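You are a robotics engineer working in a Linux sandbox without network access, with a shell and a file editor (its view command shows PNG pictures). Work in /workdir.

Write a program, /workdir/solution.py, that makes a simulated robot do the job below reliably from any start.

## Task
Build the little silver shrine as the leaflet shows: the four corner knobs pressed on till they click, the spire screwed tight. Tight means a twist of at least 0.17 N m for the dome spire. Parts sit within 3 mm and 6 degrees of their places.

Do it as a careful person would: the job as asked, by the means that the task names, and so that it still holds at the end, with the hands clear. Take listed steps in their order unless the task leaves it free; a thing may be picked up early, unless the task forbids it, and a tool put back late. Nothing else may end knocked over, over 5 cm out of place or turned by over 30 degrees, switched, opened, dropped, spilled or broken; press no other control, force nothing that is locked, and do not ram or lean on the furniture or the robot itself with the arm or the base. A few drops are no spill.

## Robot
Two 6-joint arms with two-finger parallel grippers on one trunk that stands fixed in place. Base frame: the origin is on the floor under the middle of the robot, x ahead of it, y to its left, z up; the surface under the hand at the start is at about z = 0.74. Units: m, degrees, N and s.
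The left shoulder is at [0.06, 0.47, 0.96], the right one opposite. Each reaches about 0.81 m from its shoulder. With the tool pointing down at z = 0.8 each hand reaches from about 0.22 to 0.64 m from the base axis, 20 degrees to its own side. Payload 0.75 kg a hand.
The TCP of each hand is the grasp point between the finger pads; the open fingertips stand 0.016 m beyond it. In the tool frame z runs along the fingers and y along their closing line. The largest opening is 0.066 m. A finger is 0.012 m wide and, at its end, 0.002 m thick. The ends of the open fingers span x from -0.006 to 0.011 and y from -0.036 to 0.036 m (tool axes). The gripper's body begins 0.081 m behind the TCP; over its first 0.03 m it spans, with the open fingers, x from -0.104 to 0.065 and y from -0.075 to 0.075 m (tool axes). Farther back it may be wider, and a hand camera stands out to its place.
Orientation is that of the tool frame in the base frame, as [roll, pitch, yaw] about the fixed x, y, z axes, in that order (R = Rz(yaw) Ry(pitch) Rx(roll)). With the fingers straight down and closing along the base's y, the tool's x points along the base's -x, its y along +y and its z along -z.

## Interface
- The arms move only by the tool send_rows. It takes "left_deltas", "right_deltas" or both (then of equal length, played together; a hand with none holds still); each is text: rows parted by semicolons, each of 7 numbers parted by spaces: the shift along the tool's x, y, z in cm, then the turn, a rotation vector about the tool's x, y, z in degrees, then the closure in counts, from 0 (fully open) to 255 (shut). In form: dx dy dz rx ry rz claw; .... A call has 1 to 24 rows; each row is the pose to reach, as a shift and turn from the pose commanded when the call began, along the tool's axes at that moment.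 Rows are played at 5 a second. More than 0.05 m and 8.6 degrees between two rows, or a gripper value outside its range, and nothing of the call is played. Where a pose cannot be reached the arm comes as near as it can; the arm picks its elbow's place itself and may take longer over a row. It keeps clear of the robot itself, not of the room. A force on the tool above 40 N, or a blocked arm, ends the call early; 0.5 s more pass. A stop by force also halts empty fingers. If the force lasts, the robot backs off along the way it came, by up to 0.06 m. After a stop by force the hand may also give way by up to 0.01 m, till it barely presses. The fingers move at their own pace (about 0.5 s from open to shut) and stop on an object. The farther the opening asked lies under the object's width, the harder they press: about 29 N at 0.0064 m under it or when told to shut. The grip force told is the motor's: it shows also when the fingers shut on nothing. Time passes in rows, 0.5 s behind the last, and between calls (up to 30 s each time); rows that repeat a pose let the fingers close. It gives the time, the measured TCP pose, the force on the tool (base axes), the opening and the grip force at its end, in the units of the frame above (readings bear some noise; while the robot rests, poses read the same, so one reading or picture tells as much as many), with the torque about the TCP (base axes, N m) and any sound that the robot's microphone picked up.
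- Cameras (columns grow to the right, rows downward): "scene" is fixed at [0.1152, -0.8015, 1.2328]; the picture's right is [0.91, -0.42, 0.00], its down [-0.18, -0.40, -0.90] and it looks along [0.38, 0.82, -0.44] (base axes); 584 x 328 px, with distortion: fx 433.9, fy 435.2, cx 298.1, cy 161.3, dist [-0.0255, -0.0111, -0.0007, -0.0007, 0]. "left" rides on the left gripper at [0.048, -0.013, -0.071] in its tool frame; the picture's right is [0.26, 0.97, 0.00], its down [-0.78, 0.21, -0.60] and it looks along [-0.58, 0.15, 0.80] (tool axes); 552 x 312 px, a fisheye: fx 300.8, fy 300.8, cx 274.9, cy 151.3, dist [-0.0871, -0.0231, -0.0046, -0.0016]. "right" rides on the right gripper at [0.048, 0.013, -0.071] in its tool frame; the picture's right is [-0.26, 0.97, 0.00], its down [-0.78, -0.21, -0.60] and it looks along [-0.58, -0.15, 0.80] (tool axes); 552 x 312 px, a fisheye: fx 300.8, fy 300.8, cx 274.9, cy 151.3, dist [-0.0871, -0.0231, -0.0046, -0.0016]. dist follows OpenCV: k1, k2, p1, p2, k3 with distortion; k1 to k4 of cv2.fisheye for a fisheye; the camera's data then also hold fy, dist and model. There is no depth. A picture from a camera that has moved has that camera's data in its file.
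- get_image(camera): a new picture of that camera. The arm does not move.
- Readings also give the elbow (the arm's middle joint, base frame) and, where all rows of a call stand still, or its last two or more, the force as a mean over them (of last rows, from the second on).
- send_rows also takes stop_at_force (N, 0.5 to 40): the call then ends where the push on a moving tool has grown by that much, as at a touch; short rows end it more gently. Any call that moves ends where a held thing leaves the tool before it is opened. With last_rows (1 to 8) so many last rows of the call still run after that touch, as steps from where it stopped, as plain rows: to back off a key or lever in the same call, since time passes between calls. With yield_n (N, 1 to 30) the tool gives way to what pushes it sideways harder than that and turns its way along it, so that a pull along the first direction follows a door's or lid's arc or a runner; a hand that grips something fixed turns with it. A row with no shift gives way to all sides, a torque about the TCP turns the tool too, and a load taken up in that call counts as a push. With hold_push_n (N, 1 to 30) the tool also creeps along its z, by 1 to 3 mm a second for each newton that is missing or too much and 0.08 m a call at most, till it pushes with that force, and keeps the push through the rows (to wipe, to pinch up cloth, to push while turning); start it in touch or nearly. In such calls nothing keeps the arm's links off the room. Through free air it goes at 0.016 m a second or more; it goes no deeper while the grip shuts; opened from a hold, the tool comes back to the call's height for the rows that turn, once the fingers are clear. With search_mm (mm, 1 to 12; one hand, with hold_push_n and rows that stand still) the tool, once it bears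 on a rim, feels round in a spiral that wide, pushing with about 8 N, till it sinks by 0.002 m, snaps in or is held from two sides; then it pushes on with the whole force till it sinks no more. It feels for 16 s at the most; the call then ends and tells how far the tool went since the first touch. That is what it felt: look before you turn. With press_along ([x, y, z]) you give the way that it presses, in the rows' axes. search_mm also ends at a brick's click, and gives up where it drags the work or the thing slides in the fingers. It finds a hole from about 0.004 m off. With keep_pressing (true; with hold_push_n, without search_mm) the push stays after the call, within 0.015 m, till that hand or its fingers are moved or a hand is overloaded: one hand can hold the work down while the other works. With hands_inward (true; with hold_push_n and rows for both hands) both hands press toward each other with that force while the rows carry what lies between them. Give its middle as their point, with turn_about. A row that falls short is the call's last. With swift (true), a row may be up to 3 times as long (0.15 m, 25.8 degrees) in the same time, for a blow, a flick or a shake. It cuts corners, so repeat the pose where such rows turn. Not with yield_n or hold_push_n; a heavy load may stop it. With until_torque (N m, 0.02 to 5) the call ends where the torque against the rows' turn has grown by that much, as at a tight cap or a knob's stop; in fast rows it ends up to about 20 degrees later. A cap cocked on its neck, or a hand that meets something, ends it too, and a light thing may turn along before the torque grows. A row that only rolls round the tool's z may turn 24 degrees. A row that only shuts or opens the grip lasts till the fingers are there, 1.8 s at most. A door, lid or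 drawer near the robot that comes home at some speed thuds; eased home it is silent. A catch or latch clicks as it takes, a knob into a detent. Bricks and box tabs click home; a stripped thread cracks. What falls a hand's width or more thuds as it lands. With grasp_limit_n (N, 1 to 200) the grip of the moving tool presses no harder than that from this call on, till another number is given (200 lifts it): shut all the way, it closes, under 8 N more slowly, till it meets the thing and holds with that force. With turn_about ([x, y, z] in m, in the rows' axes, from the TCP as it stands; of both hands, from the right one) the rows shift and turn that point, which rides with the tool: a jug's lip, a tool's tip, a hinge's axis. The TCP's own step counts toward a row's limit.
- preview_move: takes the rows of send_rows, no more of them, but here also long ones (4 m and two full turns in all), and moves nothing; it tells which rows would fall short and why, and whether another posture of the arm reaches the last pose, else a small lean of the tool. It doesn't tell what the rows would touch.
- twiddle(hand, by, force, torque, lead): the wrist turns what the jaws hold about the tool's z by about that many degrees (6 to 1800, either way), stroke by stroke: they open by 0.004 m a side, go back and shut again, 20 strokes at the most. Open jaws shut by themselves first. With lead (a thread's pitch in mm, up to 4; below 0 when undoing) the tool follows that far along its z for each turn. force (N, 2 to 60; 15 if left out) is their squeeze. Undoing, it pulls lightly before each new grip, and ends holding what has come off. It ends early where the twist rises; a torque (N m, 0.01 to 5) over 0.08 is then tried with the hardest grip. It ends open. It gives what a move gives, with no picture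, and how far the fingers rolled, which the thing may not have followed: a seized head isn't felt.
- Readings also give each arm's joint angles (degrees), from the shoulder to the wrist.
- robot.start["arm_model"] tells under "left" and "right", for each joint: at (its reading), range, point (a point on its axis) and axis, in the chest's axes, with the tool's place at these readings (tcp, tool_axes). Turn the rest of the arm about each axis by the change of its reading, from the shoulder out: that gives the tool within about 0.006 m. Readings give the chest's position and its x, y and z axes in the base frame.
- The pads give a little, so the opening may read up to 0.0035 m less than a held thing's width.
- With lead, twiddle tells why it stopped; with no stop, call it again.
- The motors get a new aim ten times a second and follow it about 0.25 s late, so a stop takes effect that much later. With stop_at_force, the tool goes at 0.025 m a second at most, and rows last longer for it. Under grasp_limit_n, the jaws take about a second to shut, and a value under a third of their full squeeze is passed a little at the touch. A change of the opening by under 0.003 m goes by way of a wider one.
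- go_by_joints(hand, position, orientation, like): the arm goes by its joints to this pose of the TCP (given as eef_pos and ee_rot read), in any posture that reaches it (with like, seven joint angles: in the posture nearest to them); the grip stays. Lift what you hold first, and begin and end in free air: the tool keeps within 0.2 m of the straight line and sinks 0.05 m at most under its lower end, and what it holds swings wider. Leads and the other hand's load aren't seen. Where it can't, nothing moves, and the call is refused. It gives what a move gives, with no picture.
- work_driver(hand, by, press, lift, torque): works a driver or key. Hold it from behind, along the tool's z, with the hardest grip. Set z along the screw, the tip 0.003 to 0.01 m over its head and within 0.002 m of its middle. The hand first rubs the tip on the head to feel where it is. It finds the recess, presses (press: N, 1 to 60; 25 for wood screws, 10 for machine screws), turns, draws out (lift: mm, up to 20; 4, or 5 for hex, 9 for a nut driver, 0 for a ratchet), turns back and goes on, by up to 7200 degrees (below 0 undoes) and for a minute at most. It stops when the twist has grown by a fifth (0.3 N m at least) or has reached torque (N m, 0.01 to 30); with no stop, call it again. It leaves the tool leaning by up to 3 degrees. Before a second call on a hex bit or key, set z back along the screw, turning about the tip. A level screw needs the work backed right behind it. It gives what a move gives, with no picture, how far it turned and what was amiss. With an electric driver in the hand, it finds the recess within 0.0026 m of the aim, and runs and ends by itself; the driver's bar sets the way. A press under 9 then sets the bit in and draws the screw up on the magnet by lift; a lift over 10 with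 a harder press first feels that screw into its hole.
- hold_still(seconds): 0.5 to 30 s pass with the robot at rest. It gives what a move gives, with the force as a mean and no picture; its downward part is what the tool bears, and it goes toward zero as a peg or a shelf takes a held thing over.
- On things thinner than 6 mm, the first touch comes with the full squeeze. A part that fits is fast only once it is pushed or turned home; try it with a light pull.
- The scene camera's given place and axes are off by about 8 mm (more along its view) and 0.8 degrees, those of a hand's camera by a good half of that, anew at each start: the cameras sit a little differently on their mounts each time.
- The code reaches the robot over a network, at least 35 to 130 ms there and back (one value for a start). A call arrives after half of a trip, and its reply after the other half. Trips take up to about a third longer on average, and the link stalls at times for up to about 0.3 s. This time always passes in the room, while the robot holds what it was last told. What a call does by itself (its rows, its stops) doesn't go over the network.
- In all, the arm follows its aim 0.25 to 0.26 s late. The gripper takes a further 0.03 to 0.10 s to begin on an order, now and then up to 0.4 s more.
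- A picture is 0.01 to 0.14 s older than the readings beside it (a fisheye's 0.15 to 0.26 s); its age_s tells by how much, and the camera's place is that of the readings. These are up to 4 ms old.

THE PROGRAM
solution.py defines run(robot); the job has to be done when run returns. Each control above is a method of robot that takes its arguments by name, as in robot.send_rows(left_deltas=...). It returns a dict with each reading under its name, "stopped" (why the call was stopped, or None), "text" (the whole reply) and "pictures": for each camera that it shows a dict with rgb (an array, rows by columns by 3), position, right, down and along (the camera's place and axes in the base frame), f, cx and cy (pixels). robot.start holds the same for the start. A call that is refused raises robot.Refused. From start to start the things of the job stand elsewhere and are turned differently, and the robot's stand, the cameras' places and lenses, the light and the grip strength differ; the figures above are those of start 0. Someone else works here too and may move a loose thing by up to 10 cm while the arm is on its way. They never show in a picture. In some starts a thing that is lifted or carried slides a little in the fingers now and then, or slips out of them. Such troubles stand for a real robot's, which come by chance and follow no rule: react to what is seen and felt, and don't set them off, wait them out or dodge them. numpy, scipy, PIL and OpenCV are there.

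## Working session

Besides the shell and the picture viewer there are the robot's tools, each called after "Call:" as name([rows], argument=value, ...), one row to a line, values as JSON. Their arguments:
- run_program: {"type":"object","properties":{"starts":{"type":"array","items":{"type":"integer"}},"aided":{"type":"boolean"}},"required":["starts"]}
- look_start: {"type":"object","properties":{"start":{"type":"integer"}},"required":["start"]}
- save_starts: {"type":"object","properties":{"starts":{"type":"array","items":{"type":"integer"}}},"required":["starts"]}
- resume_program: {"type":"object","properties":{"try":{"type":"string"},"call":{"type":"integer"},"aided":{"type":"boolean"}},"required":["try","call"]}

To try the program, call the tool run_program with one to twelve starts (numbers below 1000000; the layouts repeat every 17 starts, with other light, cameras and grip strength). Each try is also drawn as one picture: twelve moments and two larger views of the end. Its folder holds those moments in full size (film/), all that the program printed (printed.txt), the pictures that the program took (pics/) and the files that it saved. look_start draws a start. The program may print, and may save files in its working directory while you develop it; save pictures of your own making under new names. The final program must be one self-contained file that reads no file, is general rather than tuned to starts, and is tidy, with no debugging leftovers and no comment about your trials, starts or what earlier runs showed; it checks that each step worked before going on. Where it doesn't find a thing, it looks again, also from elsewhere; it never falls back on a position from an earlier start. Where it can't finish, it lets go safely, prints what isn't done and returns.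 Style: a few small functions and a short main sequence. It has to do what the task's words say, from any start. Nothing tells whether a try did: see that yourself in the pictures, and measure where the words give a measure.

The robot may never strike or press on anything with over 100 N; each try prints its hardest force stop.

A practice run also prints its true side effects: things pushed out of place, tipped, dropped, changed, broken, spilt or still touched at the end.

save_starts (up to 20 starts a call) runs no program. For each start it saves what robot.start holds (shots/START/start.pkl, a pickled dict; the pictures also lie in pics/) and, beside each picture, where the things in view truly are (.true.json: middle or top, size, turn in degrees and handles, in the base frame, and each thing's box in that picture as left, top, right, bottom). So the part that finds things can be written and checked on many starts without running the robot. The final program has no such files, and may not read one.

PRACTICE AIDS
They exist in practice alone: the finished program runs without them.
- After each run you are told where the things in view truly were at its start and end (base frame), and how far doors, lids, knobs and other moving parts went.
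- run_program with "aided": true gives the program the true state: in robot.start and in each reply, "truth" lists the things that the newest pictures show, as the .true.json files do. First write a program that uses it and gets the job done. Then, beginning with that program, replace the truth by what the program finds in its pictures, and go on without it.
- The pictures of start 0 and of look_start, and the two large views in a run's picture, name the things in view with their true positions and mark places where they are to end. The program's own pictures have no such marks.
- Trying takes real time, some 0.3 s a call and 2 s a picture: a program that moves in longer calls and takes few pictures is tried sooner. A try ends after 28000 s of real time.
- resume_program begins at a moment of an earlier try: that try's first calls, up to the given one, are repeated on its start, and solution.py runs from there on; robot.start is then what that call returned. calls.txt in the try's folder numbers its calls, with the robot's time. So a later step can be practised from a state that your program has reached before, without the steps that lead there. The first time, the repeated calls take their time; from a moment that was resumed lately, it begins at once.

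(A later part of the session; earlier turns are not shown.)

```bash
cd /workdir; cat src/a_geometry.py src/b_shapes.py src/d_arm.py
```

```text
"""Builds the little silver shrine with two arms, guided by the hand cameras."""
from collections import namedtuple
from contextlib import suppress
from math import acos, atan2, cos, hypot, sin

import cv2
import numpy as np
from scipy.optimize import least_squares
from scipy.spatial import ConvexHull, cKDTree
from scipy.spatial.transform import Rotation

MM = 1e-3
DEG = np.pi / 180
X, Y, Z = np.eye(3)
TRAY_TOP = 0.752
TABLE_TOP = 0.740


class Trouble(Exception):
    """A step did not work."""


# ---------------------------------------------------------------- geometry
# A pose is a 4 x 4 matrix. Lengths are in m, except in the parts' drawings (mm).

def turn(vector):
    pose = np.eye(4)
    pose[:3, :3] = cv2.Rodrigues(np.asarray(vector, float))[0]
    return pose


def shift(vector):
    pose = np.eye(4)
    pose[:3, 3] = vector
    return pose


def turn_of(pose):
    return Rotation.from_matrix(pose[:3, :3]).as_rotvec()


def inverse(pose):
    return np.linalg.inv(pose)


def apply(pose, points):
    return points @ pose[:3, :3].T + pose[:3, 3]


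def length(vectors):
    return np.linalg.norm(vectors, axis=-1)


def unit(vectors):
    return vectors / (length(vectors)[..., None] + 1e-12)


def nudge(pose, step):
    """The pose shifted by step[:3] and turned about its origin by step[3:]."""
    moved = turn(step[3:]) @ pose
    moved[:3, 3] = pose[:3, 3] + step[:3]
    return moved


def step_to(start, goal):
    """The step that nudges start onto goal."""
    return np.r_[goal[:3, 3] - start[:3, 3], turn_of(goal @ inverse(start))]


def pointing_down(yaw, lean=0.0, toward=0.0):
    """A tool orientation whose fingertips lean out in the compass direction toward."""
    axis = np.array([np.sin(toward), -np.cos(toward), 0])
    return turn(lean * axis) @ turn(yaw * Z) @ turn(np.pi * Y)


def righted(pose, share=0.0):
    """The pose turned about its origin till only that share of its z axis's tilt is left."""
    axis = np.cross(pose[:3, 2], np.sign(pose[2, 2]) * Z)
    return nudge(pose, np.r_[0, 0, 0, (1 - share) * np.arcsin(min(1, length(axis))) * unit(axis)])


def slack(*spreads, about=None, pose=None):
    """How far a pose may be off: three shifts (mm) and three turns (degrees), the turns about a point if one is given."""
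    lever = np.eye(6)
    if about is not None:
        lever[:3, 3:] = np.cross(np.eye(3), pose[:3, 3] - about).T
    return lever @ np.diag((np.array(spreads) * np.repeat([MM, DEG], 3)) ** 2) @ lever.T

# ------------------------------------------------------------------ shapes

def ring(radius, z, x=0, y=0, corners=24):
    angles = np.arange(corners) * 2 * np.pi / corners
    return np.c_[x + radius * np.cos(angles), y + radius * np.sin(angles), np.full(corners, z)]


def rectangle(half_x, half_y, z, x=0, y=0):
    return np.array([[-1, -1, 0], [1, -1, 0], [1, 1, 0], [-1, 1, 0]]) * [half_x, half_y, 0] + [x, y, z]


def block(half_x, half_y, low, high, x=0, y=0):
    return np.vstack([rectangle(half_x, half_y, z, x, y) for z in (low, high)])


def lathe(*profile, x=0, y=0):
    return np.vstack([ring(radius, z, x, y) for radius, z in profile])


def plate(half_thickness, *profile):
    return np.array([[side * half, face * half_thickness, z]
                     for half, z in profile for side in (-1, 1) for face in (-1, 1)])


def hull_edges(points):
    """The edges of a convex solid, each with the normals of its two faces."""
    hull = ConvexHull(points)
    normals = hull.equations[:, :3]
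    for face, corners in enumerate(hull.simplices):
        for corner, other in enumerate(hull.neighbors[face]):
            if other > face and normals[face] @ normals[other] < 0.99999:
                yield *points[np.delete(corners, corner)], normals[face], normals[other]


class Shape:
    """Convex solids, and marks on their top faces, sampled along their edges."""

    def __init__(self, colour, solids, marks=(), spacing=1.5, creases=False):
        self.colour, self.spacing, self.creases = colour, spacing, creases
        self.solids = [np.asarray(points, float) * MM for points in solids]
        self.planes = [np.unique(ConvexHull(points).equations.round(6), axis=0) for points in self.solids]
        edges = [(*edge, False) for points in self.solids for edge in hull_edges(points)]
        edges += [(a * MM, b * MM, Z, Z, True) for loop in marks for a, b in zip(loop, np.roll(loop, 1, 0))]
        samples = []
        for a, b, first, second, mark in edges:
            span = length(b - a) / (spacing * MM)
            count = max(1, round(span))
            for share in (np.arange(count) + 0.5) / count:
                sharp = mark or (creases and first @ second < 0.85)
                samples.append((a + share * (b - a), unit(b - a), first, second, sharp, span / count))
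        self.points, self.along, self.first, self.second, self.sharp, self.weight = map(np.array, zip(*samples))
        self.cloud = self.points[np.unique((self.points / (3 * MM)).round(), axis=0, return_index=True)[1]]

    def gap(self, points):
        """How far, at least, each point is from the shape; below zero, it is inside."""
        return np.min([(planes[:, :3] @ points.T + planes[:, 3:]).max(0) for planes in self.planes], 0)

    def crossing(self, eye, points):
        """Which sight lines meet the shape before their point, and which behind it."""
        before, behind = np.zeros((2, len(points)), bool)
        for planes in self.planes:
            height = points @ planes[:, :3].T + planes[:, 3] + 0.1 * MM
            slope = (eye - points) @ planes[:, :3].T + 1e-15
            reach = -height / slope
            enter = np.where(slope < 0, reach, -np.inf).max(1)
            leave = np.where(slope > 0, reach, 1).min(1)
            before |= np.maximum(enter, 0) < leave
            behind |= enter < np.minimum(leave, 0)
        return before, behind

    def edges_seen(self, eye):
        """The samples that show as edges from the eye, and which of them are outline."""
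        sight = eye - self.points
        first, second = (sight * self.first).sum(1) > 0, (sight * self.second).sum(1) > 0
        index = np.flatnonzero((first != second) | (self.sharp & first))
        hidden, backed = self.crossing(eye, self.points[index])
        outline = (first != second)[index] & ~backed
        keep = ~hidden & (outline | self.sharp[index] | self.creases)
        return index[keep], outline[keep]



# -------------------------------------------------------------------- arms

UPPER_ARM, ELBOW_OFFSET, FOREARM, HAND = 0.3059, 11.31 * DEG, 0.300, 0.1997
JOINT_RANGE = np.array([[-165, -100, 34, -165, 12, -168], [165, 68, 152, 165, 122, 168]]) * DEG
JOINT_STIFFNESS = np.array([200, 200, 200, 40, 40, 40])
SHOULDER, ROLL = np.eye(6)[[1, 5]]
USUAL_OFFSETS = 1.0 * DEG * SHOULDER
FULL_OPENING = 0.0661


class Arm:
    """One arm. Its poses are true ones: the readings put right by the joints' offsets.

    While it holds a part (load), hold is the part's pose in the tool's frame.
    """

    def __init__(self, robot, side):
        self.robot, self.side = robot, side
        self.sign = 1 if side == "right" else -1
        self.shoulder = np.add(robot.start["arm_model"][side]["point"][1], robot.start["chest position"])
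        self.offsets = USUAL_OFFSETS
        self.base_error = np.zeros(3)
        self.mount = nominal_mount(self.sign)
        self.claw, self.sounds = 0, ""
        self.aim = self.load = self.hold = self.grasp = None
        self.note(robot.start)

    def forward(self, q):
        elbow = UPPER_ARM * np.array([np.sin(q[1] + ELBOW_OFFSET), 0, np.cos(q[1] + ELBOW_OFFSET)])
        return (shift(self.shoulder) @ turn(q[0] * Z) @ shift(elbow) @ turn((q[1] + q[2]) * Y)
                @ shift(FOREARM * Z) @ turn(q[3] * Z) @ turn(q[4] * Y) @ turn(q[5] * Z) @ shift(HAND * Z))

    def backward(self, pose):
        x, y, z = (pose[:3, 3] - HAND * pose[:3, 2] - self.shoulder).tolist()
        cosine = (x * x + y * y + z * z - UPPER_ARM ** 2 - FOREARM ** 2) / (2 * UPPER_ARM * FOREARM)
        swing, bend = atan2(y, x), acos(max(-1, min(1, cosine)))
        upper = atan2(hypot(x, y), z) - atan2(FOREARM * sin(bend), UPPER_ARM + FOREARM * cos(bend))
        out, pitch = np.array([cos(swing), sin(swing), 0]), upper + bend
        rest = np.array([cos(pitch) * out - sin(pitch) * Z, [-out[1], out[0], 0], sin(pitch) * out + cos(pitch) * Z]) @ pose[:3, :3]
        return np.array([swing, upper - ELBOW_OFFSET, bend + ELBOW_OFFSET, atan2(rest[1, 2], rest[0, 2]),
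                         acos(max(-1, min(1, rest[2, 2]))), atan2(rest[2, 1], -rest[2, 0])])

    def true_pose(self, q):
        return shift(self.base_error) @ self.forward(q + self.offsets)

    def joints_for(self, pose):
        return self.backward(shift(-self.base_error) @ pose) - self.offsets

    @property
    def tool(self):
        return self.true_pose(self.q)

    def jacobian(self, q, point=0 * Z):
        """How a point of the tool moves with each joint."""
        places = np.array([apply(self.true_pose(q + 1e-4 * step), point) for step in np.eye(7, 6)])
        return (places[:6] - places[6]).T / 1e-4

    def room(self, pose):
        """How far the nearest joint is from its limit at this pose; below zero, it is out of reach."""
        q = self.joints_for(pose)
        return min((q - JOINT_RANGE[0]).min(), (JOINT_RANGE[1] - q).min())

    def within_reach(self, pose):
        """The pose drawn toward the shoulder, or from it, as far as the arm needs."""
        inward = unit((self.shoulder - pose[:3, 3]) * [1, 1, 0])
        steps = sorted(np.arange(-0.1, 0.2, 0.005), key=abs)
        return max((shift(inward * step) @ pose for step in steps), key=lambda drawn: min(self.room(drawn), 0))

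    def distance(self, points):
        return length(points[..., :2] - self.shoulder[:2])

    def bearing(self, point):
        """The compass direction from the shoulder to a point."""
        return np.arctan2(point[1] - self.shoulder[1], point[0] - self.shoulder[0])

    def viewing(self, point, orientation, distance):
        """The tool's pose from which the point shows at that distance, just above the fingertips."""
        sight = self.mount[:3, 3] + distance * unit(np.array([-0.42, -0.11 * self.sign, 0.9]))
        return shift(point) @ orientation @ shift(-sight)

    def bands(self, q):
        """How far each joint sags past its aim, and how far friction lets it rest on either side of that."""
        lever = -self.jacobian(q)[2]
        shoulder = 0.35 + 3.4 * lever[1] - 1.9 * lever[2]
        return (np.array([0, shoulder, 0.38, 2.3 * lever[3], 2.3 * lever[4], 0]) * DEG,
                np.array([0.1, 0.82 * shoulder, 0.38, 0.15, 0.2, 0.15]) * DEG)

    def note(self, reply):
        pose = shift(reply[self.side + "_eef_pos"])
        pose[:3, :3] = Rotation.from_euler("xyz", reply[self.side + "_ee_rot"], degrees=True).as_matrix()
        self.q = self.backward(pose)
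        self.opening = reply[self.side + "_gripper_width"]
        self.sounds += f" {reply.get('heard') or ''}"
        if self.load:
            self.load.pose = self.tool @ self.hold
        return reply

    def take_aim(self):
        """Gives the motors an absolute aim, as rows count from an aim that a stop leaves unknown."""
        aim = self.leaning(0)
        pose = self.forward(aim)
        angles = Rotation.from_matrix(pose[:3, :3]).as_euler("xyz", degrees=True)
        self.note(self.robot.go_by_joints(hand=self.side, position=pose[:3, 3].tolist(), orientation=angles.tolist()))
        self.aim = aim

    def send(self, aims, **options):
        """Plays motor aims as rows, and tells why the call was stopped, if it was."""
        if self.aim is None:
            self.take_aim()
        origin = inverse(self.forward(self.aim))
        steps = [origin @ self.forward(q) for q in aims]
        rows = [" ".join(f"{value:.4f}" for value in (*step[:3, 3] * 100, *turn_of(step) / DEG)) for step in steps]
        text = ";".join(f"{row} {self.claw}" for row in rows)
        reply = self.note(self.robot.send_rows(**{self.side + "_deltas": text}, **options))
        stopped = reply["stopped"] or ("out of reach" if "out of reach" in reply["text"] else None)
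        self.aim = None if stopped else aims[-1]
        return stopped

    def play(self, aims):
        for first in range(0, len(aims), 24):
            stopped = self.send(aims[first:first + 24])
            if stopped:
                raise Trouble(f"the {self.side} arm was stopped: {stopped}")

    def follow(self, path, steady=True):
        """Moves through joint angles, aiming beyond them by what sag and friction hold back.

        With steady, the shoulder and the elbow are left in the middle of their friction, where they do not creep.
        """
        if self.aim is None:
            self.take_aim()
        aims, lag = [self.aim], self.q - self.aim
        for before, q in zip([self.q] + path, path):
            way, (sag, friction) = np.sign(q - before), self.bands(q)
            needed = sag - way * friction
            short = (way * (lag - needed) > 0) | (abs(q - self.q) > 1.5 * DEG)
            lag = np.where((abs(q - before) > 0.03 * DEG) & short, needed, lag)
            step = step_to(self.forward(aims[-1]), self.forward(q - lag))
            pieces = int(max(length(step[:3]) / 0.046, length(step[3:]) / (8 * DEG))) + 1
            aims += list(np.linspace(aims[-1], q - lag, pieces + 1)[1:])
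        lag[1:3] = sag[1:3]
        self.play(aims[1:] + aims[-1:] + [aims[-1], path[-1] - lag] * steady)

    def through(self, poses):
        """Joint angles, a row apart, that lead from pose to pose."""
        path = [self.q]
        for q in map(self.joints_for, poses):
            tools = [self.forward(angles) for angles in np.linspace(path[-1], q, 9)]
            steps = np.array([step_to(a, b) for a, b in zip(tools, tools[1:])])
            count = 8 * max(length(steps[:, :3]).max() / 0.04, length(steps[:, 3:]).max() / (7.5 * DEG))
            path += list(np.linspace(path[-1], q, int(count + 0.99) + 1)[1:])
        return path[1:] or [q]

    def slide(self, *goals, pace=0.012, steady=True):
        """Goes from pose to pose on straight lines, by pace a row."""
        path = []
        for start, goal in zip((self.tool,) + goals, goals):
            step = step_to(start, goal)
            count = int(max(length(step[:3]) / pace, length(step[3:]) / (6 * DEG))) + 1
            path += [self.joints_for(nudge(start, step * k / count)) for k in range(1, count + 1)]
        self.follow(path, steady)

    def line_up(self, goal, point, tolerance):
        """Turns the wrist till the shoulder alone can lower a point of the tool onto its place at the goal."""
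        def miss(change):
            tool = self.true_pose(self.q + np.r_[0, change[0], 0, change[1:]])
            return np.r_[(apply(tool, point) - apply(goal, point)) / (0.2 * MM),
                         turn_of(tool @ inverse(goal)) / [2 * DEG, 2 * DEG, 0.4 * DEG]]

        for _ in range(8):
            change = np.r_[0, 0, 0, least_squares(miss, np.zeros(4)).x[1:]]
            effect = abs(change) * np.maximum(length(self.jacobian(self.q, point).T), 0.04)
            if effect.max() < tolerance:
                break
            self.follow([self.q + change * (effect > 0.7 * tolerance)], steady=False)

    def dip(self, height, point):
        """Lowers a point of the tool to a height by the shoulder alone, so that a touch moves no other joint."""
        drop = apply(self.tool, point)[2] - height
        if drop > 0.5 * MM:
            angles = np.linspace(0, drop / -self.jacobian(self.q, point)[2, 1], int(drop / (3 * MM)) + 2)[1:]
            self.follow([self.q + angle * SHOULDER for angle in angles], steady=False)

    def leaning(self, force, point=0 * Z):
        """The aim at which a point of the tool presses down with about this force, and no joint is driven aside."""
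        sag, friction = self.bands(self.q)
        torque = -force * self.jacobian(self.q, point)[2]
        return self.q - sag + torque / JOINT_STIFFNESS + (force > 0) * friction * SHOULDER

    def lean(self, force, point=0 * Z, rows=3):
        aim = self.leaning(force, point)
        self.play(list(np.linspace(aim if self.aim is None else self.aim, aim, rows)[1:]) + [aim])

    def stir(self, point, radius):
        """Presses a point of the tool down lightly and urges it round a circle by the wrist."""
        aim, wrist = self.leaning(3.5, point), np.linalg.pinv(self.jacobian(self.q, point)[:2, 3:5])
        circle = [wrist @ (radius * np.array([np.cos(angle), np.sin(angle)])) for angle in np.arange(11) * 40 * DEG]
        self.play([aim + np.r_[0, 0, 0, turns, 0] for turns in circle] + [aim])

    def preset(self, opening):
        """Sets the opening that the fingers take during the next move."""
        self.claw = int(np.clip(round(255 * (1 - opening / FULL_OPENING)), 0, 255))

    def set_opening(self, opening):
        if self.aim is None:
            self.take_aim()
        self.preset(opening)
        self.play([self.aim] * 3)

    def look(self):
        return Picture(self.robot.get_image(camera=self.side)["pictures"][self.side], self)
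```

```bash
cd /workdir; cat src/e_parts.py src/g_bench.py src/h_planning.py
```

```text
# ------------------------------------------------------------------- parts
# Each part's frame stands on the middle of its foot. The plinth's steps are at its -y side.

class Kind:
    """A kind of part (mm and degrees).

    places: where it goes on the plinth (x, y, z, yaw), and depth: how far it goes in or over there.
    waist: the height of its bulk. grip: the pads' height on it and its width there.
    lean: how far the hand may lean while fitting it. lying: the tilt at which it lies when tipped over.
    """

    def __init__(self, name, shape, places=(), depth=0, waist=0, grip=(0, 0), lean=31, lying=0, round=True, holder=None):
        self.name, self.shape, self.round, self.holder = name, shape, round, holder
        self.places = [shift(np.array(place[:3]) * MM) @ turn(place[3] * DEG * Z) for place in places]
        self.depth, self.waist, self.grip_height, self.width = np.array([depth, waist, *grip]) * MM
        self.lean, self.lying = lean * DEG, lying * DEG
        self.low, self.high = shape.points.min(0), shape.points.max(0)
        self.flat = self.high[1] < 3 * MM
        self.showing = shape.solids[1:] if holder else shape.solids


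def slot_holder(half):
    marks = [rectangle(half + 0.8, 2.45, 13), rectangle(half + 7, 8.5, 13)]
    return Kind("slot holder", Shape("wood", [block(half + 7, 8.5, 0, 13)], marks), round=False)


CORNERS = [(x, y) for y in (37, -37) for x in (-47, 47)]
RING_HOLDER = Kind("ring holder", Shape("wood", [lathe((13, 0), (13, 13))], [ring(6, 13), ring(13, 13)]))

PLINTH = Kind("plinth", Shape(
    "silver",
    [block(70, 60, 0, 7), block(60, 50, 7, 21), block(66, 56, 21, 24.5), block(21.9, 14, 0, 9.3, y=-64),
     block(21.9, 8.4, 9.3, 17.5, y=-58.4), lathe((2.85, 24.5), (2.85, 33.8), y=-4), block(23.3, 5, 24.5, 38, y=40)]
    + [block(5.1, 16.3, 24.5, 38, x=x) for x in (-50, 50)]
    + [lathe((10.3, 24.5), (10.3, 38), x=x, y=y) for x, y in CORNERS],
    [rectangle(20.8, 2.45, 38, y=40)] + [rectangle(2.45, 13.8, 38, x=x) for x in (-50, 50)]
    + [ring(6, 38, x, y) for x, y in CORNERS], spacing=2.5, creases=True),
    [(0, 0, 0, 0)], waist=15, round=False)

CENTRE_PIN = Kind("centre pin", Shape("silver", [lathe((2.85, 0), (2.85, 9.3))]), [(0, -4, 24.5, 0)], grip=(8.5, 5.7))

SEAT = Kind("lotus seat", Shape(
    "gold", [lathe((20.6, 0), (20.6, 3.5), (17.5, 6)), lathe((17.5, 6), (21.2, 15), (21.2, 17.9), (17.4, 19.2))],
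    [ring(17.4, 19.2)], spacing=2),
    [(0, -4, 24.5, 0)], depth=9.3, waist=10, grip=(12, 41.5), lean=43)

PANEL = Kind("arched panel", Shape(
    "gold", [plate(1.8, (20, 0), (20, 13)), plate(1.8, (29, 13), (29, 53.7), (22.3, 71.7), (0, 87))], spacing=2),
    [(0, 40, 25, 0)], depth=13, waist=35, grip=(52, 3.6), lean=54, round=False, holder=slot_holder(20))

RAILING = Kind("side railing", Shape(
    "gold", [plate(1.7, (13, 0), (13, 13)), plate(1.7, (22, 13), (22, 36), (0, 45.3))]),
    [(x, 0, 25, 90) for x in (-50, 50)], depth=13, waist=25, grip=(27, 3.4), lean=54, round=False, holder=slot_holder(13))

PILLAR = Kind("pillar", Shape(
    "silver", [lathe((5.1, 0), (5.1, 13)), lathe((9.7, 13), (9.7, 15.1), (7.4, 17.1)), lathe((7.4, 15), (7.4, 90.4)),
               lathe((7.4, 90.4), (9.9, 94.5), (9.9, 99)), lathe((3, 99), (3, 111.2), (1.2, 114.1))], [ring(9.9, 99)]),
    [(x, y, 25, 0) for x, y in CORNERS], depth=13, waist=60, grip=(76, 15.5), holder=RING_HOLDER)

ROOF = Kind("roof", Shape(
    "silver", [block(66.4, 56.3, 0, 4.6), lathe((25.3, 4.6), (25.3, 20)), lathe((2.9, 20), (2.9, 69))],
    [ring(4.1, 4.6, x, y) for x, y in CORNERS] + [ring(25.3, 20)], spacing=2.5),
    [(0, 0, 124, 0)], depth=15, waist=4, grip=(14.5, 51), round=False)

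KNOB = Kind("corner knob", Shape(
    "gold", [lathe((8.1, 0), (8.1, 11.2), (4.7, 15.1)), lathe((4.7, 15.1), (6.2, 18.5), (1.1, 27))], spacing=1),
    [(x, y, 129, 0) for x, y in CORNERS], depth=10, waist=9, grip=(10, 16), lean=24, lying=86)

DOME = Kind("dome", Shape(
    "silver", [lathe((24.5, 0), (28.7, 6.3), (28.4, 17.7), (21.6, 27), (11.8, 35)), lathe((11.8, 35), (11.3, 38.1))],
    [ring(11.3, 38.1), ring(3.6, 38.1)], spacing=2),
    [(0, 0, 144, 0)], depth=49, waist=14, grip=(11, 57))

SPIRE = Kind("spire", Shape(
    "gold", [lathe((12.8, 0), (12.8, 12.9), (6.6, 14.9)), lathe((6.6, 14.9), (10.9, 24.5), (1, 50.1))]),
    [(0, 0, 186, 0)], depth=7, waist=14, grip=(10, 25), lying=98)

LEAFLET = [SEAT, PANEL, RAILING, PILLAR, ROOF, KNOB, DOME, SPIRE]
LARGEST_FIRST = [PLINTH, ROOF, PILLAR, DOME, PANEL, SEAT, RAILING, SPIRE, KNOB]


class Part:
    """One part where it is believed to be. Once it is built in, place is its pose on the plinth."""

    def __init__(self, kind, pose, place=None):
        self.kind, self.pose, self.place = kind, pose, place

    @property
    def at(self):
        return self.pose[:3, 3]

    def cloud(self):
        return apply(self.pose, self.kind.shape.cloud)


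# ------------------------------------------------------------------- bench

HAND_BODY = Shape("dark", [block(30, 75, -115, -81), block(52, 26, -150, -100, x=-52), block(15, 28, -100, -62, x=51),
                           block(38, 38, -235, -115)], spacing=40)
HAND_FINGER = Shape("dark", [finger_corners(0, 1, pair) / MM for pair in (FINGER[:2], FINGER[1:])]
                    + [block(30, 19, -81, -62, y=24)], spacing=40)
HAND_CORNERS, FINGER_CORNERS = np.vstack(HAND_BODY.solids), np.vstack(HAND_FINGER.solids)
EASEL_SLOPE, BOARD_RIM = 0.5, 0.012
ROBOT_EDGE, ROBOT_MARGIN = np.array([0.15, 0.83]), 0.03


class Bench:
    """What is known of the work place: the arms, the parts, their holders, the board and the easel behind it."""

    def __init__(self, robot):
        self.arms = [Arm(robot, "right"), Arm(robot, "left")]
        self.unparked = list(self.arms)
        self.parts, self.holders = [], []
        self.surveys, self.tight = -1, False
        self.board = np.array([[0.2, -0.6], [0.7, 0.3]])
        self.easel = np.array([0, 0.6])

    @property
    def plinth(self):
        return self.built(PLINTH)[0]

    @property
    def top(self):
        """The part of the shrine that the next ones are fitted to."""
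        return (self.built(ROOF) + [self.plinth])[0]

    @property
    def builder(self):
        return min(self.arms, key=lambda arm: arm.distance(self.plinth.at))

    def other_arm(self, arm):
        return self.arms[1 - self.arms.index(arm)]

    def built(self, kind=None):
        return [part for part in self.parts if part.place is not None and kind in (None, part.kind)]

    def loose(self, kind=None):
        return [part for part in self.parts if part.place is None and kind in (None, part.kind)]

    def open_places(self, kind):
        """The places that still wait for a part of this kind, the farthest first."""
        places = [place for place in kind.places if all(length(part.place[:3, 3] - place[:3, 3]) > 0.01
                                                        for part in self.built(kind))]
        return sorted(places, key=lambda place: -self.builder.distance((self.plinth.pose @ place)[:3, 3]))

    def clicked(self):
        """How many knobs have been heard to snap on, and not to pop off again."""
        return sum(arm.sounds.count("snap") - arm.sounds.count("pop") for arm in self.arms)

    def update(self, part, pose):
        """Takes a new pose for a part; the parts of the shrine move as one."""
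        part.pose = pose
        for other in self.built() if part.place is not None else ():
            other.pose = pose @ inverse(part.place) @ other.place

    def on_board(self, points, margin=0.0):
        return ((points[..., :2] > self.board[0] - margin) & (points[..., :2] < self.board[1] + margin)).all(-1)

    def ground(self, points, margin=0.0):
        return np.where(self.on_board(points, margin), TRAY_TOP, TABLE_TOP)

    def dropped(self, kind, pose):
        """The pose at the height at which the part rests."""
        cloud = apply(pose, kind.shape.cloud)
        return shift((self.ground(cloud, -2 * MM) - cloud[:, 2]).max() * Z) @ pose

    def obstacles(self, parts):
        (x0, y0), (x1, y1) = self.board
        corners = np.array([[x0, y0, TRAY_TOP], [x1, y0, TRAY_TOP], [x1, y1, TRAY_TOP], [x0, y1, TRAY_TOP]])
        rim = [np.linspace(a, b, 150) for a, b in zip(corners, np.roll(corners, 1, 0))]
        return np.vstack(rim + [part.cloud() for part in parts + self.holders])

    def others(self, part):
        return self.obstacles([other for other in self.parts if other is not part])

    def screens(self, part):
        """The parts that may hide some of this one."""
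        return [(other.kind.shape, other.pose) for other in self.parts + self.holders
                if other is not part and length((other.at - part.at)[:2]) < 0.14]

    def gaps(self, tool, opening, points, level=0.0):
        """How far the hand keeps from the points, the easel and the robot, and how far above the ground it stays."""
        finger = FINGER_CORNERS + opening / 2 * Y
        corners = apply(tool, np.vstack([finger, finger * [1, -1, 1], HAND_CORNERS]))
        local = apply(inverse(tool), points[points[:, 2] > corners[:, 2].min() - 0.025])
        folded = np.c_[local[:, 0], abs(local[:, 1]) - opening / 2, local[:, 2]]
        body, fingers = local[local[:, 2] < -0.035], folded[(abs(local[:, 0]) < 0.055) & (folded[:, 1] < 0.07)]
        easel = np.polyval(self.easel, corners[:, 1]) + EASEL_SLOPE * (corners[:, 2] - TRAY_TOP) - corners[:, 0]
        robot = length(np.maximum(corners[:, [0, 2]] - ROBOT_EDGE, 0)) - ROBOT_MARGIN
        floor = np.maximum(self.ground(corners, 3 * MM), level)
        aside = (corners[:, 1] < self.board[0, 1] - 0.02) | (corners[:, 1] > self.board[1, 1] + 0.02)
        unknown = aside & (corners[:, 0] > 0.44) & (length(corners[:, :2] - tool[:2, 3]) > 0.07)
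        return (np.r_[HAND_BODY.gap(body), HAND_FINGER.gap(fingers), easel - 0.005, robot],
                (corners[:, 2] - np.where(unknown, TABLE_TOP + 0.09, floor)).min())


# ---------------------------------------------------------------- planning

SPINS = [turn(k * 15 * DEG * Z) for k in range(24)]
LEANS = [0] + [sign * lean * DEG for lean in (8, 16, 24, 31, 37, 43, 48, 54, 62, 76, 90) for sign in (1, -1)]
SKEWS = [0] + [sign * skew * DEG for skew in (3, 6, 10, 14, 18, 22, 26) for sign in (1, -1)]
PAD_X = 2.5 * MM
HOVER = 0.045
STROKE = 88 * DEG
RELAY_COST = 12
FARTHEST_PLINTH = 0.54

Move = namedtuple("Move", "cost arm part grasp goal")
Goal = namedtuple("Goal", "pose cost base", defaults=(0, None))
NO_MOVE = Move(np.inf, None, None, None, None)


class Grasp:
    """A way to hold a part: the tool's pose in the part's frame, and the point between the pads in the tool's.

    For more reach the fingers may come at a plate askew (entry); it lies flat between them once it is lifted.
    """

    def __init__(self, kind, tool, pads, skew=0.0, cost=0.0):
        self.kind, self.tool, self.pads, self.skew, self.cost = kind, tool, pads, skew, cost
        self.point = apply(tool, pads)
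        self.entry = tool @ shift(pads) @ turn(skew * X) @ shift(-pads)
        self.wide, self.ajar = (min(kind.width + extra, FULL_OPENING) for extra in (16 * MM, 8 * MM))

    def spun(self, spin):
        return Grasp(self.kind, spin @ self.tool, self.pads, self.skew)

    def fits(self, opening):
        """Whether shut fingers at this opening have the part between them."""
        return max(1.2 * MM, self.kind.width - 5 * MM) < opening < self.kind.width + 2 * MM + 0.025 * abs(self.skew)


def grasps(kind, most_lean):
    """The grasps of a kind, the plainest first, apart from their spin about the part's axis."""
    for skew in SKEWS if kind.flat else [0]:
        for lean in (lean for lean in LEANS if abs(lean) <= min(most_lean, 54 * DEG if kind.flat else np.pi)):
            point = np.array([12 * MM * np.sin(lean) * kind.flat, 0, kind.grip_height])
            for depth in (10, 13.5):
                pads = np.array([PAD_X, 0, depth * MM])
                yield Grasp(kind, shift(point) @ turn((np.pi + lean) * Y) @ shift(-pads), pads, skew,
                            (lean / (16 * DEG)) ** 2 + 2 * abs(skew) / DEG + 2 * (depth > 10))


def backed(tool, distance):
    return tool @ shift(-distance * Z)


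def raised(pose, height):
    return shift(height * Z) @ pose


def pose_cost(bench, arm, tool, opening, points, rise, level=0.0):
    """How awkward it is to come down to this pose from so high; infinite where it can't be done."""
    if tool[2, 2] > -0.55:
        return np.inf
    room = min(arm.room(tool), arm.room(raised(tool, rise)), arm.room(backed(tool, 0.025)))
    if room < 0:
        return np.inf
    gaps, height = bench.gaps(tool, opening, points, level)
    if gaps.min() < 2 * MM or height < 0.5 * MM:
        return np.inf
    crowding = 3 * np.log1p((np.clip(1 - gaps / (12 * MM), 0, 1) ** 2).sum())
    return (crowding + max(0, 3 - height / MM) + max(0, 2 - room / (5 * DEG)) ** 2 + (arm.joints_for(tool)[5] / 3) ** 2
            + (np.arccos(min(1, -tool[2, 2])) / (25 * DEG)) ** 2)


def put_costs(bench, arm, grasp, goal, points):
    """The cost of setting the part down at the goal, for each spin of the grasp; a base should be in view."""
    kind, costs = grasp.kind, np.full(24, np.inf)
    level = apply(goal.pose, kind.shape.cloud)[:, 2].min()
    toward = (goal.base.at - goal.pose[:3, 3]) * [1, 1, 0] / 0.06 if goal.base else 0 * Z
    for spin in range(0, 24, 12 if kind.flat else 1):
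        tool = goal.pose @ SPINS[spin] @ grasp.tool
        rise = kind.depth + 0.014 if goal.base else 0.025
        costs[spin] = pose_cost(bench, arm, tool, grasp.ajar, points, rise, level) + 2 * (length(toward) + toward @ tool[:3, 0])
    return costs


def plan_move(bench, arm, part, goals, points, most_lean=np.pi):
    """The cheapest way for the arm to take the part to one of the goals."""
    best = NO_MOVE
    for grasp in grasps(part.kind, most_lean):
        if grasp.cost + min(goal.cost for goal in goals) >= best.cost:
            continue
        pick = np.full(24, np.inf)
        for spin in range(0, 24, 12 if part.kind.flat else 1):
            pick[spin] = grasp.cost + pose_cost(bench, arm, part.pose @ SPINS[spin] @ grasp.entry, grasp.wide, points, 0.025)
        for goal in goals:
            if goal.cost + pick.min() < best.cost:
                put = put_costs(bench, arm, grasp, goal, points)
                total = goal.cost + pick + (put.min() if part.kind.round else np.minimum(put, np.roll(put, 12)))
                if total.min() < best.cost:
                    best = Move(total.min(), arm, part, grasp.spun(SPINS[total.argmin()]), goal)
    return best


def surroundings(bench, part):
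    """The obstacles that there will be when this part's turn comes."""
    earlier = LEAFLET[:LEAFLET.index(part.kind)]
    shrine = [Part(kind, bench.plinth.pose @ place) for kind in earlier for place in kind.places]
    return bench.obstacles(shrine + [other for other in bench.parts if other is not part and other.kind not in earlier])


def plan_fitting(bench, part, points):
    """The cheapest way to take the part straight to a place on the shrine."""
    places = bench.open_places(part.kind)[:1 if part.kind.round else None]
    goals = [Goal(bench.plinth.pose @ place, 0, bench.top) for place in places]
    return plan_move(bench, bench.builder, part, goals, points, part.kind.lean)


def effort(bench, part, points):
    """A measure of what it would take to get the part from where it is onto the shrine."""
    far = 2000 * max(0, bench.builder.distance(part.at) - 0.45)
    if part.pose[2, 2] > 0.5:
        return min(plan_fitting(bench, part, points).cost, 100 + far)
    upright = Goal(bench.dropped(part.kind, shift(part.at)))
    return 1000 + min(5 * plan_move(bench, bench.builder, part, [upright], points).cost, 400 + far)


def free_spots(bench, part, orientations):
    """Some poses on the board with room for the part, which suit the building arm alone or both arms."""
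    kind, points = part.kind, bench.others(part)
    tree = cKDTree(points[points[:, 2] > TRAY_TOP + MM, :2])
    margin = min(kind.high[0], 0.03) + 0.015
    xs, ys = (np.arange(low + margin, high - margin, 0.01) for low, high in bench.board.T)
    spots = np.array([[x, y, TRAY_TOP] for x in xs for y in ys])
    free = np.array([tree.query(spots[:, None, :2] + apply(turned, kind.shape.cloud[::3])[:, :2])[0].min(1)
                     for turned in orientations])
    free[:, tree.query(spots[:, :2])[0] < kind.high[1]] = 0
    near_shrine = np.maximum(0, 0.15 + kind.high[0] - length((spots - bench.plinth.at)[:, :2]))
    costs = (np.where(free > 6 * MM, np.maximum(0, 0.05 - free) / 0.015, np.inf) + near_shrine / 0.02
             + np.maximum(0, 0.31 - spots[:, 0]) / 0.02 + (np.maximum(0, bench.builder.distance(spots) - 0.53) / 0.03) ** 2)
    helper = bench.other_arm(bench.builder)
    for reach in (np.inf, 0.66, 0.57):
        left = costs + (np.maximum(0, helper.distance(spots) - reach) / 0.015) ** 2
        for _ in range(3):
            turned, spot = np.unravel_index(left.argmin(), left.shape)
            if left.min() < np.inf:
                yield bench.dropped(kind, shift(spots[spot]) @ orientations[turned])
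            left[turned, length(spots - spots[spot]) < 0.04] = np.inf


def resting_places(bench, part):
    """Where a part might be set down for a new grip: in an empty holder, or on the board."""
    kind = part.kind
    if kind.holder:
        return [Goal(holder.pose, 0, holder) for holder in bench.holders if holder.kind is kind.holder
                and all(length(other.at - holder.at) > 0.012 for other in bench.loose(kind))]
    poses = list(free_spots(bench, part, SPINS[:1] if kind.round else SPINS[:12:2]))
    if part.pose[2, 2] < 0.5:
        poses += [bench.dropped(kind, pose @ spin @ turn(kind.lying * Y)) for pose in poses[::4] for spin in SPINS[::3]]
    return [Goal(pose) for pose in poses]


def plan_relay(bench, part):
    """A move that leaves the part handier than it is now, if one is worth while."""
    later, now = surroundings(bench, part), bench.others(part)
    limit = effort(bench, part, later) - RELAY_COST
    if limit < 3:
        return None
    goals = [goal._replace(cost=effort(bench, Part(part.kind, goal.pose), later)) for goal in resting_places(bench, part)]
    goals = sorted((goal for goal in goals if goal.cost < limit), key=lambda goal: goal.cost)
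    best = min((plan_move(bench, arm, part, goals, now) for arm in bench.arms if goals),
               key=lambda move: move.cost, default=NO_MOVE)
    return best if best.cost < limit else None


def next_move(bench, kind):
    """What to do next toward fitting a part of this kind; first, parts that the shrine would hem in are moved off."""
    if kind in (PILLAR, ROOF) and not bench.built(kind):
        for part in bench.loose():
            if part.kind is not kind and length((part.at - bench.plinth.at)[:2]) < 0.14 + part.kind.high[0]:
                relay = plan_relay(bench, part)
                if relay:
                    return relay
    fittings = [plan_fitting(bench, part, bench.others(part)) for part in bench.loose(kind)]
    fittings = sorted((move for move in fittings if move.cost < np.inf), key=lambda move: move.cost)
    if fittings:
        fitting = fittings[-1 if kind.flat else 0]
        return plan_relay(bench, fitting.part) or fitting
    for part in bench.loose(kind):
        relay = plan_relay(bench, part)
        if relay:
            return relay
    raise Trouble(f"no {kind.name} was found within reach")


def plan_drag(bench, pin):
    """A move by its centre pin that draws the plinth toward the building arm, clear of everything else."""
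    arm, plinth = bench.builder, bench.plinth
    points = bench.others(plinth)
    tree, cloud, goals = cKDTree(points[:, :2]), plinth.cloud()[:, :2], []
    for angle in arm.bearing(plinth.at) + np.arange(-60, 61, 15) * DEG:
        for distance in np.arange(0.01, 0.11, 0.01):
            step = -distance * np.array([np.cos(angle), np.sin(angle), 0])
            free = tree.query(cloud + step[:2])[0].min()
            if free < min(6 * MM, tree.query(cloud)[0].min()):
                break
            far = max(0, arm.distance(plinth.at + step) - FARTHEST_PLINTH + 0.04)
            goals.append(Goal(shift(step) @ pin.pose, far / (4 * MM) + distance / 0.02 + max(0, 0.04 - free) / (4 * MM)))
    goals = sorted(goals, key=lambda goal: goal.cost)[:4]
    return plan_move(bench, arm, pin, goals, bench.others(None), CENTRE_PIN.lean) if goals else NO_MOVE


def plan_way(bench, arm, goal):
    """Joint angles that lead to a pose, over everything on the bench."""
    points, load = bench.others(arm.load), arm.load

    def clearance(tool):
        gaps, height = bench.gaps(tool, arm.opening, points)
        if load:
            local = apply(inverse(tool @ arm.hold), points)
            gaps = np.r_[gaps, np.maximum(load.kind.low - local, local - load.kind.high).max(1).min()]
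        return min(gaps.min(), height)

    def leg(end, height, share):
        rise = max(0, height - end[2, 3])
        return [arm.within_reach(righted(raised(end, rise * part), 1 - part * (1 - share)))
                for part in np.linspace(0, 1, int(rise / 0.04) + 2)[1:]]

    ends = arm.tool, goal
    margins = [min(0.7 * clearance(end), clearance(end) - 3 * MM) for end in ends]
    hang = max(0.02, apply(arm.hold, load.kind.shape.cloud)[:, 2].max()) if load else 0.02
    lowest = 0.835 + hang if length(goal[:2, 3] - arm.tool[:2, 3]) > 0.04 else 0
    for allowance, share in ((0, 1), (0, 0.5), (0, 0), (5 * MM, 1), (5 * MM, 0)):
        for height in (lowest, *np.arange(max(lowest, 0.85) + 0.03, 1.13, 0.03)):
            stops = leg(ends[0], height, share) + leg(goal, height, share)[::-1]
            way = arm.through(stops + [goal])
            tools = (arm.true_pose(q) for a, b in zip([arm.q] + way, way) for q in ((a + b) / 2, b))
            if min(map(arm.room, stops)) > -2 * DEG and all(
                    clearance(tool) + allowance > min(0.02, *(margin + 0.2 * length(tool[:2, 3] - end[:2, 3])
                                                              for margin, end in zip(margins, ends))) for tool in tools):
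                return way
    raise Trouble(f"the {arm.side} arm has no clear way")
```

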